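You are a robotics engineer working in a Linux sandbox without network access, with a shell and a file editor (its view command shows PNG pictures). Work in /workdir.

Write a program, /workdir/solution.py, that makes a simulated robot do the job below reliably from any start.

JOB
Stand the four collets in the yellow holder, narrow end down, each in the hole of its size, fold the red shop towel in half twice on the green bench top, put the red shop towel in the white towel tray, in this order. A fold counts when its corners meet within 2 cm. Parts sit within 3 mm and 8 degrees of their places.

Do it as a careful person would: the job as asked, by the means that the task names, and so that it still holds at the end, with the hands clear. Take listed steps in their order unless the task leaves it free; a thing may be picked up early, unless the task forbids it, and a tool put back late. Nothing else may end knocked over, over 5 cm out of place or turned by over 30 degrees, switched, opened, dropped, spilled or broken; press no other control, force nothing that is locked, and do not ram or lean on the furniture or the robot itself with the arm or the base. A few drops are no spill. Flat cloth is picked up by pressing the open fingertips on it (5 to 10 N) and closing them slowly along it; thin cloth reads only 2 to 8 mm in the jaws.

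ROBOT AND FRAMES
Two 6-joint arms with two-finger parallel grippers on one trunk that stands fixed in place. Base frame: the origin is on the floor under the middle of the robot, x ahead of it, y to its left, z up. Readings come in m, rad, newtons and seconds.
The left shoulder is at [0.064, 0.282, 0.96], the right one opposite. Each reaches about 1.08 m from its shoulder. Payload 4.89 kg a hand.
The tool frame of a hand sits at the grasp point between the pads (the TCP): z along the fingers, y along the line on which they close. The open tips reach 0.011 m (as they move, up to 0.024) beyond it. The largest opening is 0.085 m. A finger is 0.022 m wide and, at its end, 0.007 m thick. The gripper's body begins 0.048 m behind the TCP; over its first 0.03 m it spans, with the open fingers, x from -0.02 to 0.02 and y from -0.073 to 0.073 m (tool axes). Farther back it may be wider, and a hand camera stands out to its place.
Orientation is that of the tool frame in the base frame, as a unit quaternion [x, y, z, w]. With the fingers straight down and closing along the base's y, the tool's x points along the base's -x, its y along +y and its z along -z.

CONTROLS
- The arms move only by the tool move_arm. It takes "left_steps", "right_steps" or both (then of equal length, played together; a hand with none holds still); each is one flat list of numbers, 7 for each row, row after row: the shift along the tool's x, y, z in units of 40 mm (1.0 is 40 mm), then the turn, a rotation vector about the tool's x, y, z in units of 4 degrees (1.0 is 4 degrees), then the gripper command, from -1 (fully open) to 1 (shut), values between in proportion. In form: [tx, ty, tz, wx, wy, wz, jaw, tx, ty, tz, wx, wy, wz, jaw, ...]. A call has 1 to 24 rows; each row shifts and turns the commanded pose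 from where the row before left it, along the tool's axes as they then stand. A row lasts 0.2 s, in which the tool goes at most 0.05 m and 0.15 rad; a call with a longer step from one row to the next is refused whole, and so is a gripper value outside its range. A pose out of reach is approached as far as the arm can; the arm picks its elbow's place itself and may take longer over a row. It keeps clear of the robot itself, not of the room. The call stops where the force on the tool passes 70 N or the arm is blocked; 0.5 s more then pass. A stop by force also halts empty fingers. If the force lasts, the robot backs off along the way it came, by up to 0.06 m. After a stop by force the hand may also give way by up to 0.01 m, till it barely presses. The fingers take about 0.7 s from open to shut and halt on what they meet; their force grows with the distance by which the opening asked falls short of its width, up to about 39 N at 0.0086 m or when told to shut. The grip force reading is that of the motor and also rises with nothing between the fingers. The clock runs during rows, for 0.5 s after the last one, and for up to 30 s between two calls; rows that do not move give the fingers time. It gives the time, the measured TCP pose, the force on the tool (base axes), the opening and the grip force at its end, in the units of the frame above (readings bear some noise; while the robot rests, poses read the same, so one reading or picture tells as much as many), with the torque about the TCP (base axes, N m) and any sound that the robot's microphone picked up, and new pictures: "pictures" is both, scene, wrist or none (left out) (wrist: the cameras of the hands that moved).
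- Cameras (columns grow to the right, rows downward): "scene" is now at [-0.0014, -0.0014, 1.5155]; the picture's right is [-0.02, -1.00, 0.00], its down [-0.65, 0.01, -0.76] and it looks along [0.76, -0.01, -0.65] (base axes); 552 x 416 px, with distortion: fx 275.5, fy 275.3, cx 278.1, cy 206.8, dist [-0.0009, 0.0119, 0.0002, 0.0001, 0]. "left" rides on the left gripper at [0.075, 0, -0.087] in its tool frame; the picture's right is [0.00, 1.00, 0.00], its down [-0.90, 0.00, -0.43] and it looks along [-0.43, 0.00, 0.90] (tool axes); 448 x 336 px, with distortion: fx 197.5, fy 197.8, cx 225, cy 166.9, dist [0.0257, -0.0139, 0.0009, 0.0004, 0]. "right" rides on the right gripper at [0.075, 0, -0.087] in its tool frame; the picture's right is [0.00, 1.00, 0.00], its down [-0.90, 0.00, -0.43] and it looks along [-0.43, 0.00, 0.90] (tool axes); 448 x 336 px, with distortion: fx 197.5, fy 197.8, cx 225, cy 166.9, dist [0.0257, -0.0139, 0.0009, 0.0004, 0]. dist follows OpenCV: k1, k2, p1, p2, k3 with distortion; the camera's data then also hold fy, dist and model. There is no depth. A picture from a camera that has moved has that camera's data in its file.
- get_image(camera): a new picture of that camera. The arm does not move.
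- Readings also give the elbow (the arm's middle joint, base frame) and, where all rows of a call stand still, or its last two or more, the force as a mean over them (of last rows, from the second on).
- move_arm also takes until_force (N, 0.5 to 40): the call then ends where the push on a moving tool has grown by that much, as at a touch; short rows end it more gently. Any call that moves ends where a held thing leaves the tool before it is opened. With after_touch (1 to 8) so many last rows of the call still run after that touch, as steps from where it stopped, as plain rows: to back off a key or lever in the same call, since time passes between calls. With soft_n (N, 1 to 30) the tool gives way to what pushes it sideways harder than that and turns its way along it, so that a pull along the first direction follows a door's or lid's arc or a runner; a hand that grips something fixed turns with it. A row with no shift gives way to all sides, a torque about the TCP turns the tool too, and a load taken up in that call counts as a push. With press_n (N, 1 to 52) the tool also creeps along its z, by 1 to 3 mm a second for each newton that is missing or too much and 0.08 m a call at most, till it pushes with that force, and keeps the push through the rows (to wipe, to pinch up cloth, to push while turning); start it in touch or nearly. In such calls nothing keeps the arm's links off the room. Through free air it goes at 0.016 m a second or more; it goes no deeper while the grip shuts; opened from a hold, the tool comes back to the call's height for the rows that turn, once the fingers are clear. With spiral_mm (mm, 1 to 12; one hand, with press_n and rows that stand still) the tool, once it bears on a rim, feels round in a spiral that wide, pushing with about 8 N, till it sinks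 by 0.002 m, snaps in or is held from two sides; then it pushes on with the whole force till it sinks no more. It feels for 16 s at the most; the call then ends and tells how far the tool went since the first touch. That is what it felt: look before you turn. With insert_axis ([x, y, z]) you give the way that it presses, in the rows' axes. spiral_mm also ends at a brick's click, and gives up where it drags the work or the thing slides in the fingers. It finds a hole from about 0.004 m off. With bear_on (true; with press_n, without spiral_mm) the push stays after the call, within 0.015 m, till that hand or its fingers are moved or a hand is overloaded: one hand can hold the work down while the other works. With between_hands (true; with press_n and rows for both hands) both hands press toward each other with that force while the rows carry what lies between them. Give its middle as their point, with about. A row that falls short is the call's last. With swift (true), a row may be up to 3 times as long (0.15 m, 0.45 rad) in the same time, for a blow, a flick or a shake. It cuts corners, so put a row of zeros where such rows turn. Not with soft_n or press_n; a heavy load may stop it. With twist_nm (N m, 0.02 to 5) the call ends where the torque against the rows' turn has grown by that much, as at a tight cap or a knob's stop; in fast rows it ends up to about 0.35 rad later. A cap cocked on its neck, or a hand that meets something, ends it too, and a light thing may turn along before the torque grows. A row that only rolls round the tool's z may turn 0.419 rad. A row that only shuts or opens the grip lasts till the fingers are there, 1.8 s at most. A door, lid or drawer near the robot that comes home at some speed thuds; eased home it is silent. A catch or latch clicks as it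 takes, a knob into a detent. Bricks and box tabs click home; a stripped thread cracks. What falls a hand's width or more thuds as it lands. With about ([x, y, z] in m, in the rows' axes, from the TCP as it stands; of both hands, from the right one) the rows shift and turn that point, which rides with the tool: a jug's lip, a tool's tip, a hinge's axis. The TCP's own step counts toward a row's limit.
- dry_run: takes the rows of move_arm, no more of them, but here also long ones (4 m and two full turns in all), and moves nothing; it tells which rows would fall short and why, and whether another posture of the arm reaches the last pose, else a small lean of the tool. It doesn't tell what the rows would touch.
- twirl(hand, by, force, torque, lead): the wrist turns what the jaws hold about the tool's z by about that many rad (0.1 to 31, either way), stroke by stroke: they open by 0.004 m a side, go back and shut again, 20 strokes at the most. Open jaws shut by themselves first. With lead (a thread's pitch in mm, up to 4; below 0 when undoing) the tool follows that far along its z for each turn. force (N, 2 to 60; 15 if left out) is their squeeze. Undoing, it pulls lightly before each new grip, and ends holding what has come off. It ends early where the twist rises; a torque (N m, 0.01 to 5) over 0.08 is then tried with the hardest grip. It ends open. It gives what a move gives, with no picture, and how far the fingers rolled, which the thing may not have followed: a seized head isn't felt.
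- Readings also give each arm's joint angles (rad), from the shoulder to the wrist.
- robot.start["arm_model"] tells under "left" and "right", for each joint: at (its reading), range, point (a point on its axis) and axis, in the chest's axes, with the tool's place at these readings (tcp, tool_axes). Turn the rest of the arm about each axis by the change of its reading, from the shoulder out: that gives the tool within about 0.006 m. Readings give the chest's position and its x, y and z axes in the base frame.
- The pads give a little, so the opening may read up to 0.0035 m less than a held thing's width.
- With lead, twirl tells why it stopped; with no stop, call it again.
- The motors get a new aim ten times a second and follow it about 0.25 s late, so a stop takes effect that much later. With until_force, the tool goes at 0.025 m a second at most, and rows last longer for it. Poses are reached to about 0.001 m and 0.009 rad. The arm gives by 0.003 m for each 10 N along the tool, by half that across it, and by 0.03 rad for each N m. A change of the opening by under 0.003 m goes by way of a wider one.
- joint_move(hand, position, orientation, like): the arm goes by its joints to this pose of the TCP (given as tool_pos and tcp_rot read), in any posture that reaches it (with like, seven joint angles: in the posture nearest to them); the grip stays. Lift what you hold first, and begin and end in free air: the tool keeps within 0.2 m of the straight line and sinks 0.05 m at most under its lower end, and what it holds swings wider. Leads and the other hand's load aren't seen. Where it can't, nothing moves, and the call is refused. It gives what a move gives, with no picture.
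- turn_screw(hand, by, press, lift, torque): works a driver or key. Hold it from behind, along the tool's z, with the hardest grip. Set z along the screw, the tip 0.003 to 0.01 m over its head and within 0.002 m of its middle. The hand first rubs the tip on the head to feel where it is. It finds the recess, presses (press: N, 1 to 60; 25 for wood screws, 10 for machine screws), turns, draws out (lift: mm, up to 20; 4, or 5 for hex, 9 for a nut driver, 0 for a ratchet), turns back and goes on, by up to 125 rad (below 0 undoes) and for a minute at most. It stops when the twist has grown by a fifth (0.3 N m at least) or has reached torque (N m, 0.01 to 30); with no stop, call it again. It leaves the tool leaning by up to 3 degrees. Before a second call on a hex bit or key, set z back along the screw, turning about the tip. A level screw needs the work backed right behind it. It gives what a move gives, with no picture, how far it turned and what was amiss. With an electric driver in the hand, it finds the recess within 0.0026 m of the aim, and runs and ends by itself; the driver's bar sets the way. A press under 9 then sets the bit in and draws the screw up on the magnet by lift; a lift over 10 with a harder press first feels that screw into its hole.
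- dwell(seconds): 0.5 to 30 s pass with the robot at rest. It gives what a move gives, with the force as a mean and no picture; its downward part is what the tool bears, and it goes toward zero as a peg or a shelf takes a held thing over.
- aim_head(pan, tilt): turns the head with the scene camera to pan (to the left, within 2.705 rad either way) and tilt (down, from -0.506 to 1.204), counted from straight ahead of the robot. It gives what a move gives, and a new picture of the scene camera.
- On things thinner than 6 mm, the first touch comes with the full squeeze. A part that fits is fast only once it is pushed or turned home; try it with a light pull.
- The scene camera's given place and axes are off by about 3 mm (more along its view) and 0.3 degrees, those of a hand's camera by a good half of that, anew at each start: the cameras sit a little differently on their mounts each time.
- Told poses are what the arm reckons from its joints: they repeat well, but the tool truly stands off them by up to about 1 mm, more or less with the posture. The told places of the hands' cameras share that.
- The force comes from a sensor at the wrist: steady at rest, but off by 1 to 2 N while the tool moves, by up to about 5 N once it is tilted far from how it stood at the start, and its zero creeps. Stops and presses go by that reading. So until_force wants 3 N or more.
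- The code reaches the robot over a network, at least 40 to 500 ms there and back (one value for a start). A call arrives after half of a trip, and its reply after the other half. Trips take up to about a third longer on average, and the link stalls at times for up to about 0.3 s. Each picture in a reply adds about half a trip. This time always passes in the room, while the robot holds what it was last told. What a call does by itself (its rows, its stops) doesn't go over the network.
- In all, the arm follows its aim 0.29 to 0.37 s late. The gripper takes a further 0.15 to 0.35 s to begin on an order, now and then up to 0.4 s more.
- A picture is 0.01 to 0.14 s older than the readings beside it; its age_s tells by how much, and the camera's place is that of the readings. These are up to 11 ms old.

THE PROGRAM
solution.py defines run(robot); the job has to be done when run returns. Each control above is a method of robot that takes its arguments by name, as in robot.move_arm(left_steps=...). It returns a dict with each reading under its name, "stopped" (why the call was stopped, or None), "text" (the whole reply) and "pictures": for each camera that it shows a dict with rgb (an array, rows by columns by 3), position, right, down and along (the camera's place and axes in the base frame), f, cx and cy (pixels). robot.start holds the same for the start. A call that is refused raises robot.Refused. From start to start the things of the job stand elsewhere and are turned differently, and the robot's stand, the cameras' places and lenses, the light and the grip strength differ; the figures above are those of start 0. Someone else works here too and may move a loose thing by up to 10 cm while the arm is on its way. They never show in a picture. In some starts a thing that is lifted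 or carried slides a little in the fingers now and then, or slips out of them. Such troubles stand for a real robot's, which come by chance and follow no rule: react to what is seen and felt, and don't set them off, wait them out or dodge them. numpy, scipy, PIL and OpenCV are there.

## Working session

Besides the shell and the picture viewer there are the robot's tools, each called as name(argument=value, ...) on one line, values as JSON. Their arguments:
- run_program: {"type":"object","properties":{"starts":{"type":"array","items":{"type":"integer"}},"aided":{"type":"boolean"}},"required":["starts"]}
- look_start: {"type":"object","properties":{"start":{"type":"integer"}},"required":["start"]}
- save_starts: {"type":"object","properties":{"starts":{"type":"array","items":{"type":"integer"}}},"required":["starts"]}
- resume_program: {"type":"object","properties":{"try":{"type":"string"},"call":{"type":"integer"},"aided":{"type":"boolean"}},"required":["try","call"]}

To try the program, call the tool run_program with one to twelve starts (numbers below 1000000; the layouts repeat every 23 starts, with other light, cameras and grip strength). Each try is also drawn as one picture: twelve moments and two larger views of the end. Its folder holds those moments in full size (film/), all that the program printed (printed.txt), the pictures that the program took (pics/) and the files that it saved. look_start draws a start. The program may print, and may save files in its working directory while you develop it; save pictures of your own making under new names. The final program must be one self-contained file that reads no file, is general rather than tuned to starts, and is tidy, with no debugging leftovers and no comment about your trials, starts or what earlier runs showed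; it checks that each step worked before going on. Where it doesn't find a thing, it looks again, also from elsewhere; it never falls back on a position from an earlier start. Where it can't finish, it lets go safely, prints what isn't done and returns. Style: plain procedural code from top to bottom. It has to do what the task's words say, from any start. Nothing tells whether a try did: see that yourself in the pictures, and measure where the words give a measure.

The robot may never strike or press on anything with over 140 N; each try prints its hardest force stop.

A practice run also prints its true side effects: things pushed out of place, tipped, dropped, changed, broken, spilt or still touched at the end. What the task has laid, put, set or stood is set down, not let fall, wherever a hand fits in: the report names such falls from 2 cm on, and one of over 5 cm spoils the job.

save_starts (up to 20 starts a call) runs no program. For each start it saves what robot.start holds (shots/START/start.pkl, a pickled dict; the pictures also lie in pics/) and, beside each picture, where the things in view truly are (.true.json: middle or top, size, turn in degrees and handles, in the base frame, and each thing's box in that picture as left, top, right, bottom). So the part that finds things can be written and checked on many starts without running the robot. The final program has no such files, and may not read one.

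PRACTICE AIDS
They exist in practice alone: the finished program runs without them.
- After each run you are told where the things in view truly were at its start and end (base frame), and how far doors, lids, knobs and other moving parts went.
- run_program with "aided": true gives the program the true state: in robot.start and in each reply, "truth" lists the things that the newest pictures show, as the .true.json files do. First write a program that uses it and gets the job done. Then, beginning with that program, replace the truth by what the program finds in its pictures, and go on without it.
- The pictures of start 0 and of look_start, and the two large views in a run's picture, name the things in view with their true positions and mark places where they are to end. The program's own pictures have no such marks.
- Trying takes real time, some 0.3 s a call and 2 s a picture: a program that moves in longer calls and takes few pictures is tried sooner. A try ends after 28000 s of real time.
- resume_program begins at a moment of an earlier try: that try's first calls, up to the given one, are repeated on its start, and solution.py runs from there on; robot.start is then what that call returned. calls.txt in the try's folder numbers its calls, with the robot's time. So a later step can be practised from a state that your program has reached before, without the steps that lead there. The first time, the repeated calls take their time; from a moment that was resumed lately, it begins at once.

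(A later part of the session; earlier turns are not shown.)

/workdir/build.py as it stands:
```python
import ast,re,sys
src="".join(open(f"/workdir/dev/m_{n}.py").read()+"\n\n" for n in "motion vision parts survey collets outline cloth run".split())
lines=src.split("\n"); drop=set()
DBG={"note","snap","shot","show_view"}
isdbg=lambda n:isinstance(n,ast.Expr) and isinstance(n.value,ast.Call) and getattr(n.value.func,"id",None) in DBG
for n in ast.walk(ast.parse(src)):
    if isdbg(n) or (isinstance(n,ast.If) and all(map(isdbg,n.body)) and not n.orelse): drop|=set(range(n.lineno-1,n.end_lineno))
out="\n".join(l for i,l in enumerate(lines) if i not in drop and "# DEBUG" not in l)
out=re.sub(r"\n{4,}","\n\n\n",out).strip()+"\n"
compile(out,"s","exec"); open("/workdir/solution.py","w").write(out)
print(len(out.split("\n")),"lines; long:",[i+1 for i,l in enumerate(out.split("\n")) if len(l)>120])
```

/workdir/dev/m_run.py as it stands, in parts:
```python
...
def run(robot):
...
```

run_program(starts=[46066,46037,46059])

```text
start 46066: the program ran to its end; ended at 594 s after 312 calls; force stops 0; side effects: none; picture: runs/088_start46066/film.png
truly, at the start (base frame, m): large collet middle [0.794, 0.436, 0.763], turned 134.0 degrees; medium collet middle [0.756, 0.316, 0.76], turned 79.0 degrees; small collet middle [0.894, 0.323, 0.757], turned -140.0 degrees; tiny collet middle [0.693, 0.493, 0.756], turned -129.0 degrees; red shop towel middle [0.88, 0.026, 0.756], its own corners [[0.865, -0.017, 0.741], [0.968, -0.067, 0.776], [0.996, 0.022, 0.741], [0.806, 0.141, 0.741]], 31% lying open; green bench top top [0.97, -0.05, 0.74], turned -90.0 degrees; white towel tray top [0.909, -0.337, 0.744], turned -113.0 degrees
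truly, at the end (base frame, m): large collet middle [0.875, 0.25, 0.769], turned 179.0 degrees; medium collet middle [0.819, 0.251, 0.766], turned -146.0 degrees; small collet middle [0.767, 0.25, 0.763], turned 175.0 degrees; tiny collet middle [0.721, 0.25, 0.762], turned -129.0 degrees; red shop towel middle [0.901, -0.339, 0.748], its own corners [[0.779, -0.362, 0.746], [0.785, -0.37, 0.749], [0.784, -0.358, 0.75], [0.782, -0.365, 0.745]], 27% lying open; green bench top top [0.97, -0.05, 0.74], turned -90.0 degrees; white towel tray top [0.909, -0.337, 0.744], turned -113.0 degrees
Done: the collets stand in the holder and the folded towel lies in the tray.

start 46037: the program ran to its end; ended at 587 s after 297 calls; force stops 0; side effects: none; picture: runs/088_start46037/film.png
truly, at the start (base frame, m): large collet middle [0.679, 0.346, 0.763], turned -150.0 degrees; medium collet middle [0.937, 0.265, 0.76], turned 172.0 degrees; small collet middle [0.834, 0.304, 0.757], turned -104.0 degrees; tiny collet middle [0.715, 0.288, 0.756], turned 104.0 degrees; red shop towel middle [0.888, -0.071, 0.759], its own corners [[0.896, -0.114, 0.741], [1.009, -0.1, 0.777], [0.927, -0.091, 0.772], [0.777, 0.02, 0.741]], 23% lying open; green bench top top [0.97, -0.1, 0.74], turned -90.0 degrees; white towel tray top [0.881, -0.411, 0.744], turned -80.0 degrees; white towel tray middle [0.881, -0.411, 0.755], turned -80.0 degrees
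truly, at the end (base frame, m): large collet middle [0.875, 0.201, 0.769], turned -105.0 degrees; medium collet middle [0.819, 0.2, 0.766], turned -128.0 degrees; small collet middle [0.767, 0.2, 0.763], turned -44.0 degrees; tiny collet middle [0.721, 0.201, 0.762], turned 105.0 degrees; red shop towel middle [0.874, -0.414, 0.747], its own corners [[0.789, -0.501, 0.746], [0.791, -0.504, 0.748], [0.787, -0.497, 0.749], [0.794, -0.502, 0.745]], 26% lying open; green bench top top [0.97, -0.1, 0.74], turned -90.0 degrees; white towel tray top [0.881, -0.411, 0.744], turned -80.0 degrees
Done: the collets stand in the holder and the folded towel lies in the tray.

start 46059: the program ran to its end; ended at 627 s after 308 calls; force stops 0; side effects: none; picture: runs/088_start46059/film.png
truly, at the start (base frame, m): large collet middle [0.932, 0.243, 0.763], turned -145.0 degrees; medium collet middle [0.801, 0.274, 0.76], turned -90.0 degrees; small collet middle [0.796, 0.355, 0.757], turned -126.0 degrees; tiny collet middle [0.711, 0.323, 0.756], turned 5.0 degrees; red shop towel middle [0.952, -0.097, 0.758], its own corners [[0.932, -0.147, 0.741], [1.036, -0.187, 0.776], [1.064, -0.088, 0.741], [0.845, 0.009, 0.741]], 31% lying open; white towel tray top [0.819, -0.473, 0.744], turned -117.0 degrees
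truly, at the end (base frame, m): large collet middle [0.875, 0.2, 0.769], turned -96.0 degrees; medium collet middle [0.82, 0.199, 0.766], turned -102.0 degrees; small collet middle [0.768, 0.201, 0.763], turned -66.0 degrees; tiny collet middle [0.721, 0.2, 0.762], turned 5.0 degrees; red shop towel middle [0.818, -0.467, 0.747], its own corners [[0.763, -0.36, 0.752], [0.77, -0.354, 0.745], [0.766, -0.354, 0.746], [0.768, -0.356, 0.749]], 27% lying open; green bench top top [0.97, -0.1, 0.74], turned -90.0 degrees; white towel tray top [0.819, -0.473, 0.744], turned -117.0 degrees; white towel tray middle [0.819, -0.473, 0.755], turned -117.0 degrees
Done: the collets stand in the holder and the folded towel lies in the tray.
```

```bash
cd /workdir; python3 build.py; diff dev/final_087.py solution.py; python3 -m pyflakes solution.py 2>&1 | head; grep -n "note(\|snap(\|show_view\|truth\|DEBUG\|open(" solution.py; cp solution.py dev/final_089.py
```

```text
1694 lines; long: []
1159a1160,1173
> def matched_cells(pics):
>     """The red cells of both pictures. Height shifts them along y only, so a shift along x is an error and is undone."""
>     first, second = (np.array(red_cells(pic)) for pic in pics)
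> 
>     def matched(rows):
>         return (*np.roll(first, -(rows // 2), 1), *np.roll(second, rows - rows // 2, 1))
> 
>     def mismatch(rows):
>         a, sees_a, b, sees_b = matched(rows)
>         return np.sum((a ^ b) & sees_a & sees_b)
> 
>     return matched(min(sorted(range(-5, 6), key=abs), key=mismatch))
> 
> 
1166c1180
<         (a, sees_a), (b, sees_b) = map(red_cells, pics)
---
>         a, sees_a, b, sees_b = matched_cells(pics)
python3.13: No module named pyflakes
```

run_program(starts=[46068,46069,46070,46071,46072,46073])

```text
start 46068: the program ran to its end; ended at 541 s after 270 calls; force stops 0; side effects: none; picture: runs/089_start46068/film.png
truly, at the start (base frame, m): large collet middle [0.685, 0.308, 0.763], turned -104.0 degrees; medium collet middle [0.917, 0.393, 0.76], turned 59.0 degrees; small collet middle [0.947, 0.224, 0.757], turned 111.0 degrees; tiny collet middle [0.797, 0.384, 0.756], turned 39.0 degrees; red shop towel middle [0.818, -0.012, 0.757], its own corners [[0.808, -0.067, 0.741], [0.925, -0.065, 0.775], [0.918, 0.037, 0.741], [0.679, 0.053, 0.741]], 31% lying open; green bench top top [0.97, -0.05, 0.74], turned -90.0 degrees; white towel tray top [0.912, -0.377, 0.744], turned -98.0 degrees
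truly, at the end (base frame, m): large collet middle [0.875, 0.251, 0.769], turned -74.0 degrees; medium collet middle [0.82, 0.251, 0.766], turned -1.0 degrees; small collet middle [0.767, 0.251, 0.763], turned 170.0 degrees; tiny collet middle [0.721, 0.251, 0.762], turned 40.0 degrees; red shop towel middle [0.902, -0.382, 0.748], its own corners [[0.794, -0.436, 0.746], [0.797, -0.445, 0.748], [0.799, -0.439, 0.75], [0.795, -0.439, 0.745]], 27% lying open; green bench top top [0.97, -0.05, 0.74], turned -90.0 degrees; white towel tray top [0.912, -0.377, 0.744], turned -98.0 degrees
Done: the collets stand in the holder and the folded towel lies in the tray.

start 46069: the program ran to its end; ended at 676 s after 287 calls; force stops 0; side effects: none; picture: runs/089_start46069/film.png
truly, at the start (base frame, m): large collet middle [0.672, 0.079, 0.763], turned 126.0 degrees; medium collet middle [0.766, 0.313, 0.76], turned 34.0 degrees; small collet middle [0.831, 0.218, 0.757], turned -157.0 degrees; tiny collet middle [0.978, 0.296, 0.756], turned 134.0 degrees; red shop towel middle [0.849, -0.184, 0.755], its own corners [[0.825, -0.226, 0.741], [0.932, -0.284, 0.773], [0.964, -0.197, 0.741], [0.773, -0.032, 0.741]], 32% lying open; green bench top top [0.97, -0.15, 0.74], turned -90.0 degrees; white towel tray top [0.87, -0.479, 0.744], turned -59.0 degrees
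truly, at the end (base frame, m): large collet middle [0.875, 0.151, 0.769], turned 172.0 degrees; medium collet middle [0.819, 0.151, 0.766], turned 94.0 degrees; small collet middle [0.767, 0.15, 0.763], turned -22.0 degrees; tiny collet middle [0.721, 0.15, 0.762], turned 137.0 degrees; red shop towel middle [0.863, -0.482, 0.748], its own corners [[0.819, -0.593, 0.747], [0.818, -0.594, 0.748], [0.811, -0.591, 0.749], [0.818, -0.596, 0.745]], 27% lying open; green bench top top [0.97, -0.15, 0.74], turned -90.0 degrees; white towel tray top [0.87, -0.479, 0.744], turned -59.0 degrees
Done: the collets stand in the holder and the folded towel lies in the tray.

start 46070: the program ran to its end; ended at 573 s after 277 calls; force stops 0; side effects: none; picture: runs/089_start46070/film.png
truly, at the start (base frame, m): large collet middle [0.742, 0.373, 0.763], turned -153.0 degrees; medium collet middle [0.937, 0.158, 0.76], turned -174.0 degrees; small collet middle [0.744, 0.462, 0.757], turned -78.0 degrees; tiny collet middle [0.67, 0.219, 0.756], turned 106.0 degrees; red shop towel middle [0.872, -0.086, 0.76], its own corners [[0.856, -0.143, 0.741], [0.96, -0.179, 0.777], [0.938, -0.047, 0.741], [0.765, 0.034, 0.741]], 29% lying open; green bench top top [0.97, -0.05, 0.74], turned -90.0 degrees
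truly, at the end (base frame, m): large collet middle [0.876, 0.25, 0.769], turned -108.0 degrees; medium collet middle [0.82, 0.25, 0.766], turned 127.0 degrees; small collet middle [0.769, 0.251, 0.763], turned -168.0 degrees; tiny collet middle [0.722, 0.25, 0.762], turned 91.0 degrees; red shop towel middle [0.914, -0.446, 0.747], its own corners [[0.849, -0.548, 0.747], [0.851, -0.551, 0.748], [0.845, -0.544, 0.75], [0.849, -0.55, 0.745]], 27% lying open; green bench top top [0.97, -0.05, 0.74], turned -90.0 degrees; white towel tray top [0.913, -0.442, 0.744], turned -68.0 degrees
Done: the collets stand in the holder and the folded towel lies in the tray.

start 46071: the program ran to its end; ended at 536 s after 271 calls; force stops 0; side effects: none; picture: runs/089_start46071/film.png
truly, at the start (base frame, m): large collet middle [0.735, 0.329, 0.763], turned 173.0 degrees; medium collet middle [0.792, 0.28, 0.76], turned 0.0 degrees; small collet middle [0.981, 0.243, 0.757], turned 69.0 degrees; tiny collet middle [0.68, 0.241, 0.756], turned 36.0 degrees; red shop towel middle [0.838, -0.085, 0.759], its own corners [[0.827, -0.133, 0.741], [0.937, -0.163, 0.776], [0.943, -0.059, 0.741], [0.713, 0.004, 0.741]], 29% lying open; green bench top top [0.97, -0.1, 0.74], turned -90.0 degrees; white towel tray top [0.914, -0.459, 0.744], turned -72.0 degrees
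truly, at the end (base frame, m): large collet middle [0.876, 0.201, 0.769], turned 172.0 degrees; medium collet middle [0.82, 0.2, 0.766], turned 60.0 degrees; small collet middle [0.768, 0.201, 0.763], turned 9.0 degrees; tiny collet middle [0.722, 0.201, 0.762], turned 80.0 degrees; red shop towel middle [0.911, -0.466, 0.747], its own corners [[0.839, -0.565, 0.747], [0.84, -0.566, 0.748], [0.84, -0.56, 0.75], [0.84, -0.564, 0.745]], 27% lying open; green bench top top [0.97, -0.1, 0.74], turned -90.0 degrees; white towel tray top [0.914, -0.459, 0.744], turned -72.0 degrees
Done: the collets stand in the holder and the folded towel lies in the tray.

start 46072: the program ran to its end; ended at 644 s after 308 calls; force stops 0; side effects: none; picture: runs/089_start46072/film.png
truly, at the start (base frame, m): large collet middle [0.64, 0.268, 0.763], turned 144.0 degrees; medium collet middle [0.68, 0.47, 0.76], turned 31.0 degrees; small collet middle [0.866, 0.35, 0.757], turned 71.0 degrees; tiny collet middle [0.781, 0.49, 0.756], turned -66.0 degrees; red shop towel middle [0.887, 0.006, 0.758], its own corners [[0.89, -0.04, 0.741], [1.006, -0.044, 0.776], [1.001, 0.052, 0.741], [0.746, 0.094, 0.741]], 30% lying open; green bench top top [0.97, 0.0, 0.74], turned -90.0 degrees; white towel tray top [0.853, -0.293, 0.744], turned -106.0 degrees
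truly, at the end (base frame, m): large collet middle [0.876, 0.299, 0.769], turned 137.0 degrees; medium collet middle [0.819, 0.299, 0.766], turned 91.0 degrees; small collet middle [0.767, 0.3, 0.763], turned 41.0 degrees; tiny collet middle [0.721, 0.301, 0.762], turned -75.0 degrees; red shop towel middle [0.85, -0.297, 0.747], its own corners [[0.736, -0.337, 0.747], [0.738, -0.343, 0.749], [0.736, -0.333, 0.75], [0.733, -0.337, 0.745]], 27% lying open; green bench top top [0.97, 0.0, 0.74], turned -90.0 degrees; white towel tray top [0.853, -0.293, 0.744], turned -106.0 degrees
Done: the collets stand in the holder and the folded towel lies in the tray.

start 46073: the program ran to its end; ended at 609 s after 276 calls; force stops 0; side effects: none; picture: runs/089_start46073/film.png
truly, at the start (base frame, m): large collet middle [0.953, 0.338, 0.763], turned 123.0 degrees; medium collet middle [0.664, 0.223, 0.76], turned 87.0 degrees; small collet middle [0.686, 0.345, 0.757], turned -26.0 degrees; tiny collet middle [0.783, 0.457, 0.756], turned -26.0 degrees; red shop towel middle [0.886, 0.016, 0.758], its own corners [[0.871, -0.033, 0.741], [1.0, -0.047, 0.776], [0.964, 0.003, 0.741], [0.779, 0.109, 0.741]], 29% lying open; green bench top top [0.97, -0.05, 0.74], turned -90.0 degrees; white towel tray top [0.869, -0.45, 0.744], turned -85.0 degrees
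truly, at the end (base frame, m): large collet middle [0.875, 0.25, 0.769], turned 123.0 degrees; medium collet middle [0.819, 0.251, 0.766], turned 147.0 degrees; small collet middle [0.768, 0.249, 0.763], turned -86.0 degrees; tiny collet middle [0.722, 0.251, 0.762], turned -26.0 degrees; red shop towel middle [0.865, -0.452, 0.747], its own corners [[0.776, -0.536, 0.747], [0.779, -0.539, 0.749], [0.775, -0.531, 0.753], [0.779, -0.536, 0.745]], 27% lying open; green bench top top [0.97, -0.05, 0.74], turned -90.0 degrees; white towel tray top [0.869, -0.45, 0.744], turned -85.0 degrees
Done: the collets stand in the holder and the folded towel lies in the tray.
```

run_program(starts=[46074,46075,46076,46077,46078,46079])

```text
start 46074: the program ran to its end; ended at 580 s after 276 calls; force stops 0; side effects: none; picture: runs/090_start46074/film.png
truly, at the start (base frame, m): large collet middle [0.929, 0.417, 0.763], turned 61.0 degrees; medium collet middle [0.966, 0.35, 0.76], turned 91.0 degrees; small collet middle [0.701, 0.311, 0.757], turned -153.0 degrees; tiny collet middle [0.849, 0.327, 0.756], turned -30.0 degrees; red shop towel middle [0.947, 0.004, 0.76], its own corners [[0.93, -0.048, 0.741], [1.032, -0.095, 0.777], [0.982, -0.041, 0.769], [0.861, 0.135, 0.741]], 25% lying open; green bench top top [0.97, -0.05, 0.74], turned -90.0 degrees; white towel tray top [0.783, -0.327, 0.744], turned -92.0 degrees; white towel tray middle [0.783, -0.327, 0.755], turned -92.0 degrees
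truly, at the end (base frame, m): large collet middle [0.876, 0.249, 0.769], turned 106.0 degrees; medium collet middle [0.82, 0.249, 0.766], turned 151.0 degrees; small collet middle [0.769, 0.251, 0.763], turned -167.0 degrees; tiny collet middle [0.721, 0.25, 0.762], turned -31.0 degrees; red shop towel middle [0.778, -0.332, 0.747], its own corners [[0.677, -0.4, 0.747], [0.68, -0.405, 0.749], [0.678, -0.398, 0.749], [0.677, -0.402, 0.745]], 28% lying open; green bench top top [0.97, -0.05, 0.74], turned -90.0 degrees; white towel tray top [0.783, -0.327, 0.744], turned -92.0 degrees
Done: the collets stand in the holder and the folded towel lies in the tray.

start 46075: the program ran to its end; ended at 579 s after 285 calls; force stops 0; side effects: none; picture: runs/090_start46075/film.png
truly, at the start (base frame, m): large collet middle [0.862, 0.478, 0.763], turned 27.0 degrees; medium collet middle [1.032, 0.371, 0.76], turned -126.0 degrees; small collet middle [0.884, 0.402, 0.757], turned -5.0 degrees; tiny collet middle [0.652, 0.474, 0.756], turned 75.0 degrees; red shop towel middle [0.865, 0.14, 0.757], its own corners [[0.844, 0.086, 0.741], [0.946, 0.037, 0.776], [0.953, 0.147, 0.741], [0.765, 0.281, 0.741]], 30% lying open; green bench top top [0.97, 0.05, 0.74], turned -90.0 degrees; white towel tray top [0.812, -0.343, 0.744], turned -85.0 degrees
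truly, at the end (base frame, m): large collet middle [0.875, 0.35, 0.769], turned 27.0 degrees; medium collet middle [0.82, 0.35, 0.766], turned 174.0 degrees; small collet middle [0.768, 0.35, 0.763], turned -35.0 degrees; tiny collet middle [0.722, 0.35, 0.762], turned 76.0 degrees; red shop towel middle [0.806, -0.342, 0.747], its own corners [[0.72, -0.424, 0.746], [0.719, -0.429, 0.748], [0.717, -0.42, 0.75], [0.723, -0.427, 0.745]], 27% lying open; green bench top top [0.97, 0.05, 0.74], turned -90.0 degrees; white towel tray top [0.812, -0.343, 0.744], turned -85.0 degrees
Done: the collets stand in the holder and the folded towel lies in the tray.

start 46076: the program ran to its end; ended at 586 s after 291 calls; force stops 0; side effects: none; picture: runs/090_start46076/film.png
truly, at the start (base frame, m): large collet middle [0.839, 0.341, 0.763], turned -156.0 degrees; medium collet middle [0.758, 0.455, 0.76], turned 174.0 degrees; small collet middle [0.936, 0.439, 0.757], turned -10.0 degrees; tiny collet middle [0.648, 0.172, 0.756], turned -96.0 degrees; red shop towel middle [0.866, -0.076, 0.758], its own corners [[0.829, -0.118, 0.741], [0.923, -0.192, 0.776], [0.961, -0.076, 0.741], [0.785, 0.058, 0.741]], 29% lying open; green bench top top [0.97, -0.05, 0.74], turned -90.0 degrees; white towel tray top [0.909, -0.429, 0.744], turned -109.0 degrees; white towel tray middle [0.909, -0.429, 0.755], turned -109.0 degrees
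truly, at the end (base frame, m): large collet middle [0.875, 0.25, 0.769], turned -115.0 degrees; medium collet middle [0.82, 0.251, 0.766], turned 114.0 degrees; small collet middle [0.768, 0.25, 0.763], turned 50.0 degrees; tiny collet middle [0.722, 0.25, 0.762], turned -95.0 degrees; red shop towel middle [0.904, -0.428, 0.747], its own corners [[0.791, -0.465, 0.747], [0.788, -0.471, 0.748], [0.789, -0.463, 0.75], [0.79, -0.466, 0.745]], 27% lying open; green bench top top [0.97, -0.05, 0.74], turned -90.0 degrees; white towel tray top [0.909, -0.429, 0.744], turned -109.0 degrees
Done: the collets stand in the holder and the folded towel lies in the tray.

start 46077: the program ran to its end; ended at 557 s after 275 calls; force stops 0; side effects: none; picture: runs/090_start46077/film.png
truly, at the start (base frame, m): large collet middle [0.677, 0.367, 0.763], turned 39.0 degrees; medium collet middle [0.729, 0.215, 0.76], turned 24.0 degrees; small collet middle [0.808, 0.223, 0.757], turned 10.0 degrees; tiny collet middle [0.957, 0.249, 0.756], turned -8.0 degrees; red shop towel middle [0.945, -0.097, 0.758], its own corners [[0.952, -0.149, 0.741], [1.063, -0.152, 0.776], [0.997, -0.083, 0.741], [0.791, -0.042, 0.741]], 27% lying open; green bench top top [0.97, -0.15, 0.74], turned -90.0 degrees; white towel tray top [0.787, -0.479, 0.744], turned -90.0 degrees; white towel tray middle [0.787, -0.479, 0.755], turned -90.0 degrees
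truly, at the end (base frame, m): large collet middle [0.876, 0.15, 0.769], turned -6.0 degrees; medium collet middle [0.819, 0.15, 0.766], turned 39.0 degrees; small collet middle [0.767, 0.151, 0.763], turned -36.0 degrees; tiny collet middle [0.722, 0.149, 0.762], turned -8.0 degrees; red shop towel middle [0.781, -0.483, 0.747], its own corners [[0.682, -0.555, 0.746], [0.686, -0.558, 0.749], [0.684, -0.55, 0.75], [0.686, -0.556, 0.745]], 26% lying open; green bench top top [0.97, -0.15, 0.74], turned -90.0 degrees; white towel tray top [0.787, -0.479, 0.744], turned -90.0 degrees; white towel tray middle [0.787, -0.479, 0.755], turned -90.0 degrees
Done: the collets stand in the holder and the folded towel lies in the tray.

start 46078: the program ran to its end; ended at 583 s after 286 calls; force stops 0; side effects: none; picture: runs/090_start46078/film.png
truly, at the start (base frame, m): large collet middle [0.827, 0.424, 0.763], turned 132.0 degrees; medium collet middle [0.733, 0.582, 0.76], turned -113.0 degrees; small collet middle [0.66, 0.385, 0.757], turned 69.0 degrees; tiny collet middle [0.981, 0.372, 0.756], turned 125.0 degrees; red shop towel middle [0.878, 0.045, 0.757], its own corners [[0.86, -0.006, 0.741], [0.94, -0.068, 0.753], [0.976, 0.08, 0.741], [0.827, 0.178, 0.741]], 33% lying open; green bench top top [0.97, 0.05, 0.74], turned -90.0 degrees; white towel tray top [0.851, -0.361, 0.744], turned -84.0 degrees
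truly, at the end (base frame, m): large collet middle [0.876, 0.35, 0.769], turned 132.0 degrees; medium collet middle [0.82, 0.35, 0.766], turned -173.0 degrees; small collet middle [0.768, 0.351, 0.763], turned -2.0 degrees; tiny collet middle [0.722, 0.351, 0.762], turned 124.0 degrees; red shop towel middle [0.844, -0.361, 0.747], its own corners [[0.756, -0.444, 0.747], [0.759, -0.448, 0.75], [0.757, -0.439, 0.757], [0.757, -0.444, 0.745]], 27% lying open; green bench top top [0.97, 0.05, 0.74], turned -90.0 degrees; white towel tray top [0.851, -0.361, 0.744], turned -84.0 degrees
Done: the collets stand in the holder and the folded towel lies in the tray.

start 46079: the program ran to its end; ended at 582 s after 288 calls; force stops 0; side effects: none; picture: runs/090_start46079/film.png
truly, at the start (base frame, m): large collet middle [0.852, 0.279, 0.763], turned -111.0 degrees; medium collet middle [0.66, 0.256, 0.76], turned -62.0 degrees; small collet middle [0.785, 0.278, 0.757], turned -123.0 degrees; tiny collet middle [0.96, 0.277, 0.756], turned 104.0 degrees; red shop towel middle [0.831, -0.068, 0.759], its own corners [[0.799, -0.115, 0.741], [0.881, -0.175, 0.762], [0.924, -0.108, 0.741], [0.775, 0.039, 0.741]], 28% lying open; green bench top top [0.97, -0.1, 0.74], turned -90.0 degrees; white towel tray top [0.814, -0.477, 0.744], turned -99.0 degrees
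truly, at the end (base frame, m): large collet middle [0.877, 0.2, 0.769], turned -111.0 degrees; medium collet middle [0.82, 0.2, 0.766], turned -123.0 degrees; small collet middle [0.767, 0.2, 0.763], turned 146.0 degrees; tiny collet middle [0.722, 0.201, 0.762], turned 104.0 degrees; red shop towel middle [0.808, -0.482, 0.747], its own corners [[0.701, -0.539, 0.747], [0.699, -0.537, 0.748], [0.7, -0.53, 0.751], [0.703, -0.54, 0.745]], 27% lying open; green bench top top [0.97, -0.1, 0.74], turned -90.0 degrees; white towel tray top [0.814, -0.477, 0.744], turned -99.0 degrees; white towel tray middle [0.814, -0.477, 0.755], turned -99.0 degrees
Done: the collets stand in the holder and the folded towel lies in the tray.
```

```bash
cd /workdir; cat dev/col.py dev/end.py dev/retry.py; python3 dev/col.py 089; python3 dev/col.py 090; python3 - <<'EOF'
import numpy as np, itertools
C={46068:[[0.794,-0.436,0.746],[0.797,-0.445,0.748],[0.799,-0.439,0.75],[0.795,-0.439,0.745]],
46069:[[0.819,-0.593,0.747],[0.818,-0.594,0.748],[0.811,-0.591,0.749],[0.818,-0.596,0.745]],
46070:[[0.849,-0.548,0.747],[0.851,-0.551,0.748],[0.845,-0.544,0.75],[0.849,-0.55,0.745]],
46071:[[0.839,-0.565,0.747],[0.84,-0.566,0.748],[0.84,-0.56,0.75],[0.84,-0.564,0.745]],
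46072:[[0.736,-0.337,0.747],[0.738,-0.343,0.749],[0.736,-0.333,0.75],[0.733,-0.337,0.745]],
46073:[[0.776,-0.536,0.747],[0.779,-0.539,0.749],[0.775,-0.531,0.753],[0.779,-0.536,0.745]],
46074:[[0.677,-0.4,0.747],[0.68,-0.405,0.749],[0.678,-0.398,0.749],[0.677,-0.402,0.745]],
46075:[[0.72,-0.424,0.746],[0.719,-0.429,0.748],[0.717,-0.42,0.75],[0.723,-0.427,0.745]],
46076:[[0.791,-0.465,0.747],[0.788,-0.471,0.748],[0.789,-0.463,0.75],[0.79,-0.466,0.745]],
46077:[[0.682,-0.555,0.746],[0.686,-0.558,0.749],[0.684,-0.55,0.75],[0.686,-0.556,0.745]],
46078:[[0.756,-0.444,0.747],[0.759,-0.448,0.75],[0.757,-0.439,0.757],[0.757,-0.444,0.745]],
46079:[[0.701,-0.539,0.747],[0.699,-0.537,0.748],[0.7,-0.53,0.751],[0.703,-0.54,0.745]]}
for k,c in C.items(): print(k, round(1000*max(np.linalg.norm(np.subtract(a,b)) for a,b in itertools.combinations(c,2)),1))
EOF
```

```text
import glob,json,sys,numpy as np
for d in sorted(glob.glob(f'/workdir/runs/{sys.argv[1]}_*')):
    fs=sorted(glob.glob(d+'/pics/*.png'),key=lambda f:(int(f.split('/')[-1].split('_')[0]),f))[12:]
    out=[]
    for f in fs:
        if 'left' not in f: break
        out.append('%.0f'%(100*(json.load(open(f[:-3]+'json'))['position'][2]-0.74)))
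    print(d[-3:],' '.join(out))
import cv2,glob,numpy as np,sys
T=[]
for d in sorted(glob.glob(f'/workdir/runs/{sys.argv[1]}_*')):
    fs=sorted(glob.glob(d+'/pics/*.png'),key=lambda f:(int(f.split('/')[-1].split('_')[0]),f))
    a=cv2.imread(fs[-1])[100:190,100:350]; b=cv2.imread(fs[-2])[0:200,100:350]
    im=np.vstack([a,b]); cv2.putText(im,d.split('start')[1],(2,14),0,0.5,(255,0,255),1); T.append(im)
T+=[T[0]*0]*(-len(T)%6)
cv2.imwrite('/workdir/v/b.png',np.vstack([np.hstack(T[i:i+6]) for i in range(0,len(T),6)]))
import glob,json,sys,numpy as np,cv2
rows=[];H=[]
for d in sorted(glob.glob(f'/workdir/runs/{sys.argv[1]}_*')):
    fs=[f for f in sorted(glob.glob(d+'/pics/*.png'),key=lambda f:(int(f.split('/')[-1].split('_')[0]),f)) if '/000_' not in f]
    calls=[l.split() for l in open(d+'/calls.txt') if 'get_image' in l or 'aim_head' in l]
    z=[json.load(open(f[:-3]+'json'))['position'][2]-0.74 for f in fs]
    im=cv2.imread(fs[-1])[105:185,100:350].copy(); cv2.putText(im,d.split('start')[1],(2,12),0,0.45,(255,0,255),1); H.append(im)
    for i in range(9,len(fs)-1):
        if 'left' not in fs[i]: break
        if z[i]<0.215 and z[i+1]>0.26:
            print(d[-3:],'calls',calls[i][:2],calls[i+1][:2])
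            r=np.hstack([cv2.resize(cv2.imread(f),(300,225),interpolation=cv2.INTER_AREA) for f in fs[i-1:i+4]])
            cv2.putText(r,d.split('start')[1],(2,14),0,0.5,(255,0,255),1); rows.append(r)
H+=[H[0]*0]*(-len(H)%6)
cv2.imwrite('/workdir/v/a.png',np.vstack([np.hstack(H[i:i+6]) for i in range(0,len(H),6)]+rows[:4]))
068 31 31 20 16 20 20 15 20 20 16 21 21 16 21 23 40
069 31 31 20 15 31 20 16 20 20 16 20 20 16 20 21 16 21 23 40
070 31 31 20 16 20 20 16 20 20 15 20 21 16 21 23 40
071 31 31 20 16 20 19 15 19 20 16 21 21 17 21 23 40
072 31 31 20 16 31 21 21 21 31 20 16 20 16 12 16 20 16 21 21 16 21 23 40
073 31 31 20 16 21 20 16 20 20 16 21 21 17 21 23 40
074 31 20 16 21 20 16 20 20 15 20 21 17 21 23 40
075 31 20 16 31 20 16 20 17 13 17 18 14 18 21 16 21 23 40
076 31 31 20 16 20 20 16 20 20 16 21 21 17 31 21 16 21 23 40
077 31 20 15 20 20 16 20 20 16 20 21 16 21 23 40
078 31 31 20 15 20 20 16 31 20 16 21 20 16 21 21 17 21 23 40
079 31 20 15 20 20 16 20 20 16 20 21 16 21 23 40
46068 9.7
46069 9.5
46070 9.4
46071 6.4
46072 10.2
46073 10.2
46074 7.3
46075 10.5
46076 8.3
46077 8.3
46078 13.0
46079 12.0
```

```bash
cd /workdir; python3 dev/end.py '0[89][90]' ; ls -d runs/0[89][90]_* | head -30; sed -i 's/rows\[:4\]/rows[:6]/' dev/retry.py; mkdir -p /tmp/x; python3 - <<'EOF'
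import subprocess,cv2,numpy as np
A=[];B=[]
for r in ('089','090'):
    print(subprocess.run(['python3','dev/retry.py',r],capture_output=True,text=True).stdout); A.append(cv2.imread('v/a.png'))
    subprocess.run(['python3','dev/end.py',r]); B.append(cv2.imread('v/b.png'))
cv2.imwrite('v/a.png',np.vstack(A)); cv2.imwrite('v/b.png',np.vstack(B))
EOF
```

```text
runs/080_start46009
runs/080_start5008
runs/080_start5009
runs/080_start5011
runs/089_start46068
runs/089_start46069
runs/089_start46070
runs/089_start46071
runs/089_start46072
runs/089_start46073
runs/090_start46074
runs/090_start46075
runs/090_start46076
runs/090_start46077
runs/090_start46078
runs/090_start46079
069 calls ['36', '86.1'] ['41', '96.2']
072 calls ['35', '74.6'] ['44', '90.8']
072 calls ['50', '102.6'] ['63', '138.1']

075 calls ['34', '70.6'] ['39', '78.8']
076 calls ['75', '142.7'] ['84', '158.8']
078 calls ['48', '97.2'] ['53', '105.5']
```

View /workdir/v/b.png

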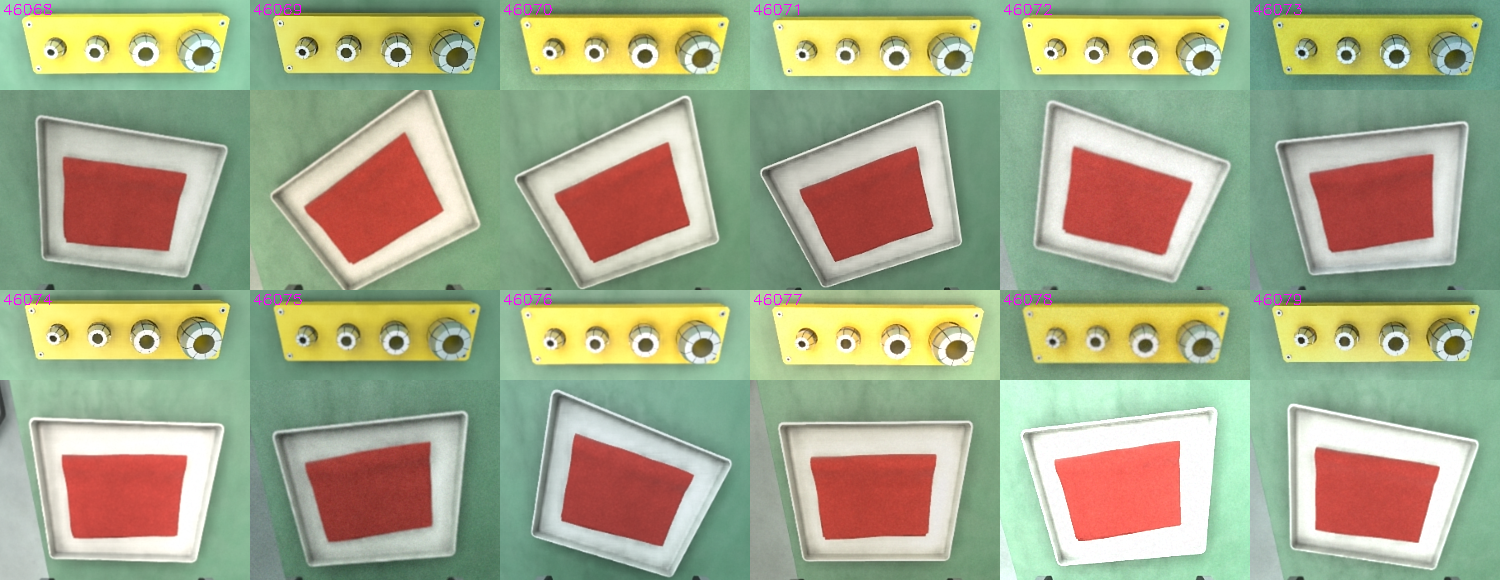

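View /workdir/v/a.png

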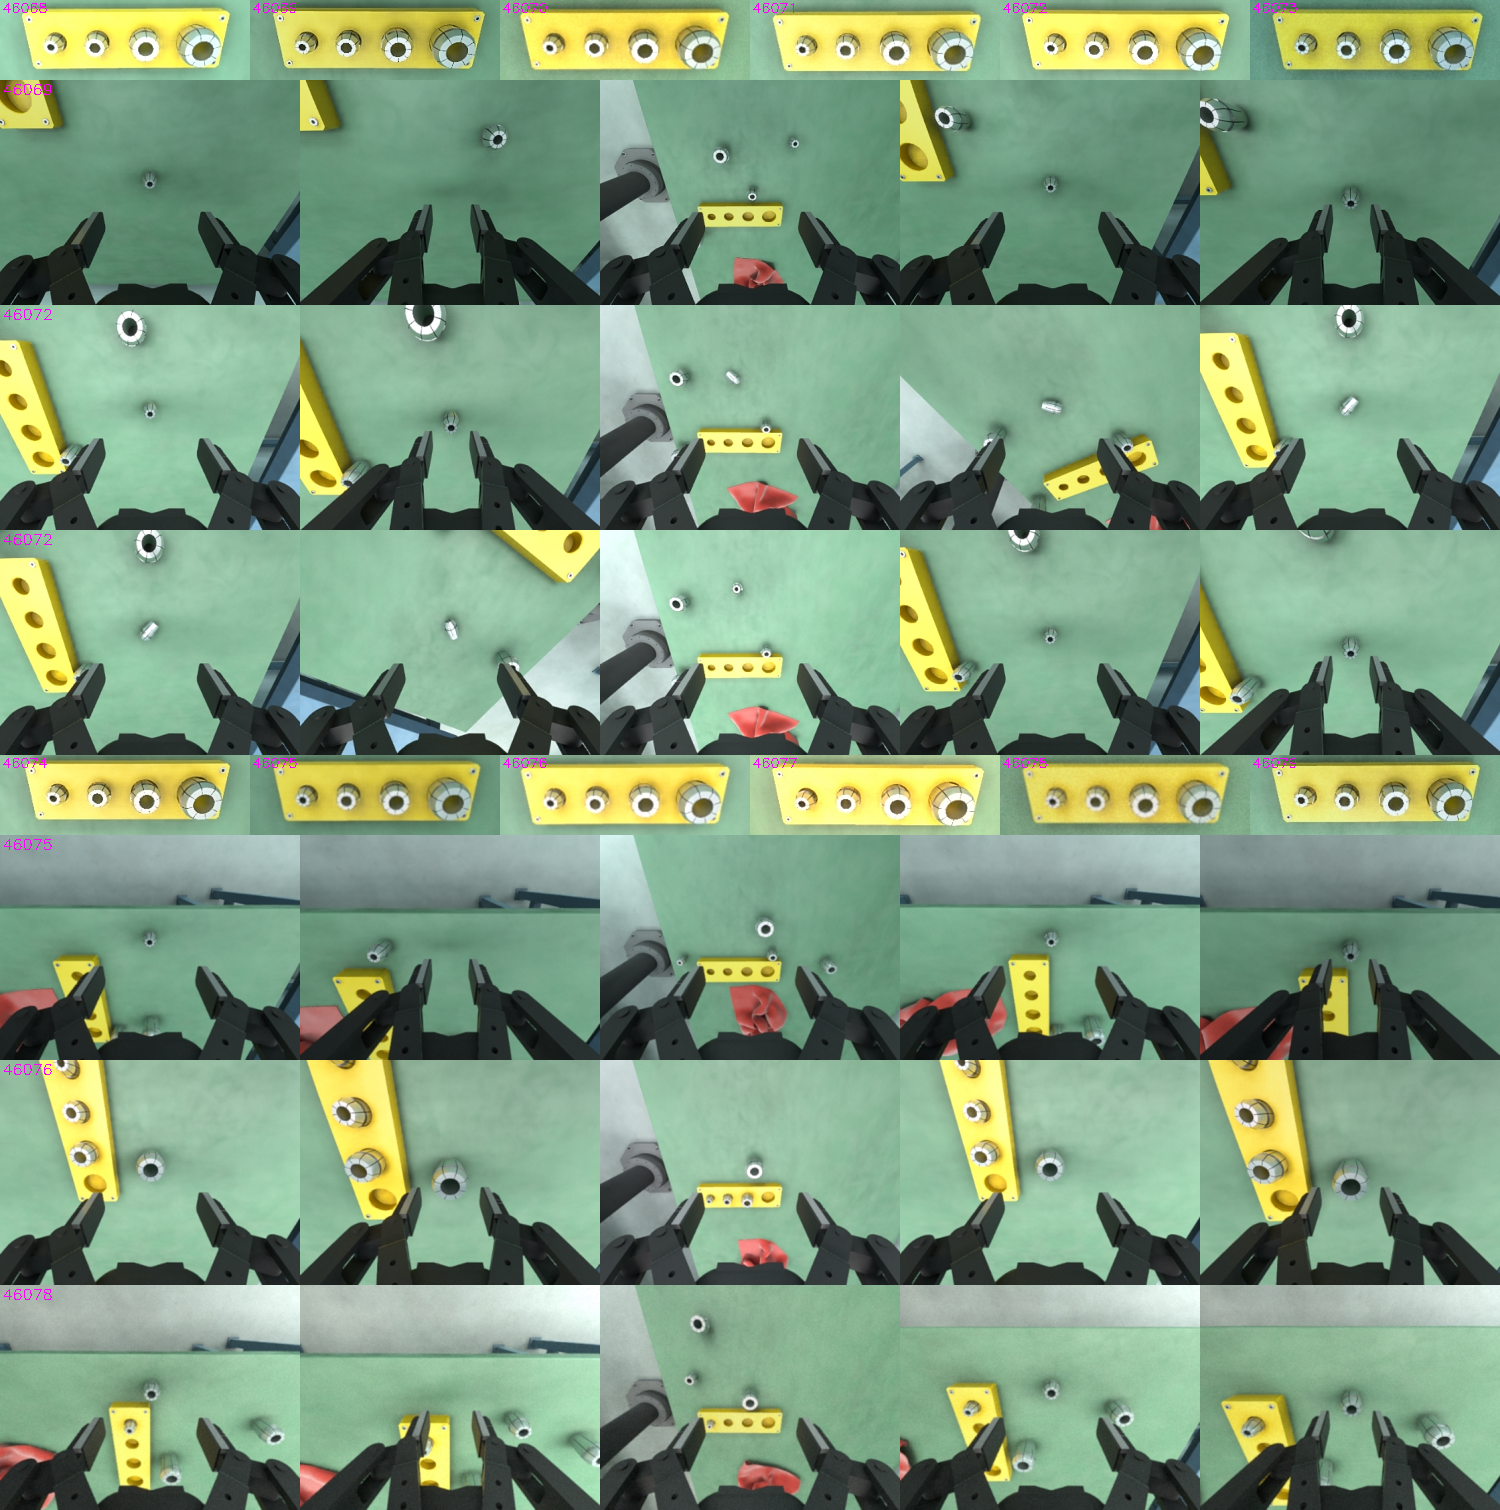

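```bash
cd /workdir; awk '$1>=35 && $1<=44' runs/089_start46072/calls.txt | cut -c1-260; echo; awk '$1>=75 && $1<=84' runs/090_start46076/calls.txt | cut -c1-260; cmp solution.py dev/final_089.py && echo "solution.py = tested file"; grep -n "^import\|^from" solution.py; grep -nic "truth\|debug\|start 0\|trial" solution.py; grep -n "def seat_collet" -A45 solution.py | head -120
```

```text
35 74.6 s get_image
36 76.8 s move_arm
37 78.3 s move_arm
38 80.0 s move_arm
39 82.5 s move_arm
40 84.3 s move_arm
41 85.4 s move_arm
42 87.1 s move_arm
43 90.7 s move_arm
44 90.8 s get_image

75 142.7 s get_image
76 144.9 s move_arm
77 146.5 s move_arm
78 148.3 s move_arm
79 150.4 s move_arm
80 152.4 s move_arm
81 153.6 s move_arm
82 154.8 s move_arm
83 158.7 s move_arm
84 158.8 s get_image
solution.py = tested file
1:import itertools
3:import cv2
4:import numpy as np
5:from scipy import ndimage, optimize
6:from scipy.spatial.transform import Rotation
0
961:def seat_collet(kind):
962-    """Takes the upright collet and lowers it into its hole; gives its new place where that is known."""
963-    ways = ways_to_pick(kind)
964-    if not ways:
965-        raise Stuck(f"cannot reach the {kind} collet")
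966-    _, yaw, hold = ways[0]
967-    if not pick_collet(kind, yaw, hold):
968-        return None
969-    if opening("left") < 0.91 * COLLETS[kind]["width"]:
970-        release_collet(kind)
971-        return state["collets"][kind][0], -UP
972-    seat = upright(kind, seat_top(kind))
973-    _, q = best_way_to_set(kind, seat, hold)
974-    arrived = carry_collet(kind, q, HOLDER_HEIGHT - HOLE_FLOOR + CLEARANCE)
975-    if arrived:
976-        go("left", shifted(q, -0.006 * UP), step=0.003, until_force=5)
977-        if where("left")[2] > q[2] + 0.008 and holds_collet(kind):
978-            go("left", where("left"), rest=2, press_n=8, spiral_mm=6, insert_axis=(axes(q).T @ -UP).tolist())
979-        if where("left")[2] > q[2] + 0.011 and holds_collet(kind):
980-            set_down(kind, holding(state["collets"][kind], yaw, hold))
981-            return None
982-    release_collet(kind)
983-    return seat if arrived and is_seated(picture("left"), kind) else None
984-
985-
986-def free_collet(kind, spot):
987-    """Grips a fallen collet by its sides or by its ends, wherever the fingers fit, and draws it into the open."""
988-    (middle, axis), collet, grips = state["collets"][kind], COLLETS[kind], []
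989-    for quarter, twist, part in itertools.product(range(4), (0, 0.2, -0.2), np.linspace(-0.25, 0.25, 5)):
990-        yaw = np.clip(wrap(bearing(axis) + quarter * np.pi / 2 + twist), -2.75, 2.75)
991-        above = within_reach("left", pose(middle[:2] + part * collet["length"] * heading(yaw),
992-                                          max(middle[2], state["bench"] + 0.012) + 0.067, yaw=yaw))
993-        q, size = shifted(above, -0.075 * UP), collet["length" if quarter % 2 else "width"]
994-        grips.append((grip_cost(q, size + 0.016) + 3 * abs(part) + 2 * abs(twist), size, tuple(q)))
995-    cost, size, q = min(grips)
996-    if cost == np.inf:
997-        raise Stuck(f"cannot get hold of the fallen {kind} collet")
998-    q = np.array(q)
999-
1000-    def merit(way):
1001-        gaps = [min(0.02, finger_room(shifted(q, part * way), size + 0.016, state["obstacles"]),
1002-                    ball_gap(np.r_[middle + part * way, collet["width"] / 2][None], state["obstacles"]))
1003-                for part in (0.2, 0.4, 0.7, 1)]
1004-        end = (middle + way)[:2]
1005-        return sum(gaps) - 0.05 * np.linalg.norm(end - spot) - (end[0] < state["front"] + 0.045)
1006-
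--
1051:def seat_collets(waiting):
1052-    """Works through the collets named; one that gives trouble waits until the others are out of its way."""
1053-    known, tries = state["collets"], dict.fromkeys(COLLETS, 0)
1054-    while waiting:
1055-        if not all(kind in known for kind in waiting):
1056-            search_collets(waiting)
1057-        kind = min(waiting, key=lambda kind: (kind not in known, tries[kind] // 5))
1058-        if kind not in known or tries[kind] == 15:
1059-            raise Stuck(f"cannot {'seat' if kind in known else 'find'} the {kind} collet")
1060-        tries[kind] += 1
1061-        note_obstacles(but=kind)
1062-        place = seat_collet(kind) if known[kind][1][2] > 0.95 else right_collet(kind)
1063-        del known[kind]
1064-        if place is not None:
1065-            known[kind] = place
1066-            if place[1][2] > 0:
1067-                waiting.remove(kind)
1068-        waiting = waiting or unseated_collets()
1069-    note_obstacles()
1070-
1071-
1072-def stand_collets():
1073-    search_collets(COLLETS)
1074-    seat_collets(list(COLLETS))
1075-
1076-
1077-# ---------------------------------------------------------------- the towel's outline
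1078-
1079-def outline_of(mask):
1080-    """The patch's rim, anticlockwise from above, as points one millimetre apart."""
1081-    fine = cv2.resize(cv2.GaussianBlur(mask.astype(np.float32), (0, 0), 0.7), None, fx=3, fy=3) > 0.42
1082-    rim = max(cv2.findContours(fine.astype(np.uint8), cv2.RETR_EXTERNAL, cv2.CHAIN_APPROX_NONE)[0], key=len)
1083-    rim = ndimage.gaussian_filter1d(from_cells((rim[:, 0] - 1) / 3), 2, axis=0, mode="wrap")
1084-    if cv2.contourArea(rim.astype(np.float32), oriented=True) < 0:
1085-        rim = rim[::-1]
1086-    run = np.r_[0, np.cumsum(np.linalg.norm(np.diff(rim, axis=0), axis=1))]
1087-    marks = np.arange(0, run[-1], 0.001)
1088-    return np.stack([np.interp(marks, run, rim[:, k]) for k in (0, 1)], -1)
1089-
1090-
1091-def line_through(points):
1092-    """Middle, direction (first to last) and scatter of the best line through the points."""
1093-    middle = points.mean(0)
1094-    _, spread, ways = np.linalg.svd(points - middle, full_matrices=False)
1095-    return middle, ways[0] * np.sign(ways[0] @ (points[-1] - points[0])), spread[1] / np.sqrt(len(points))
1096-
```

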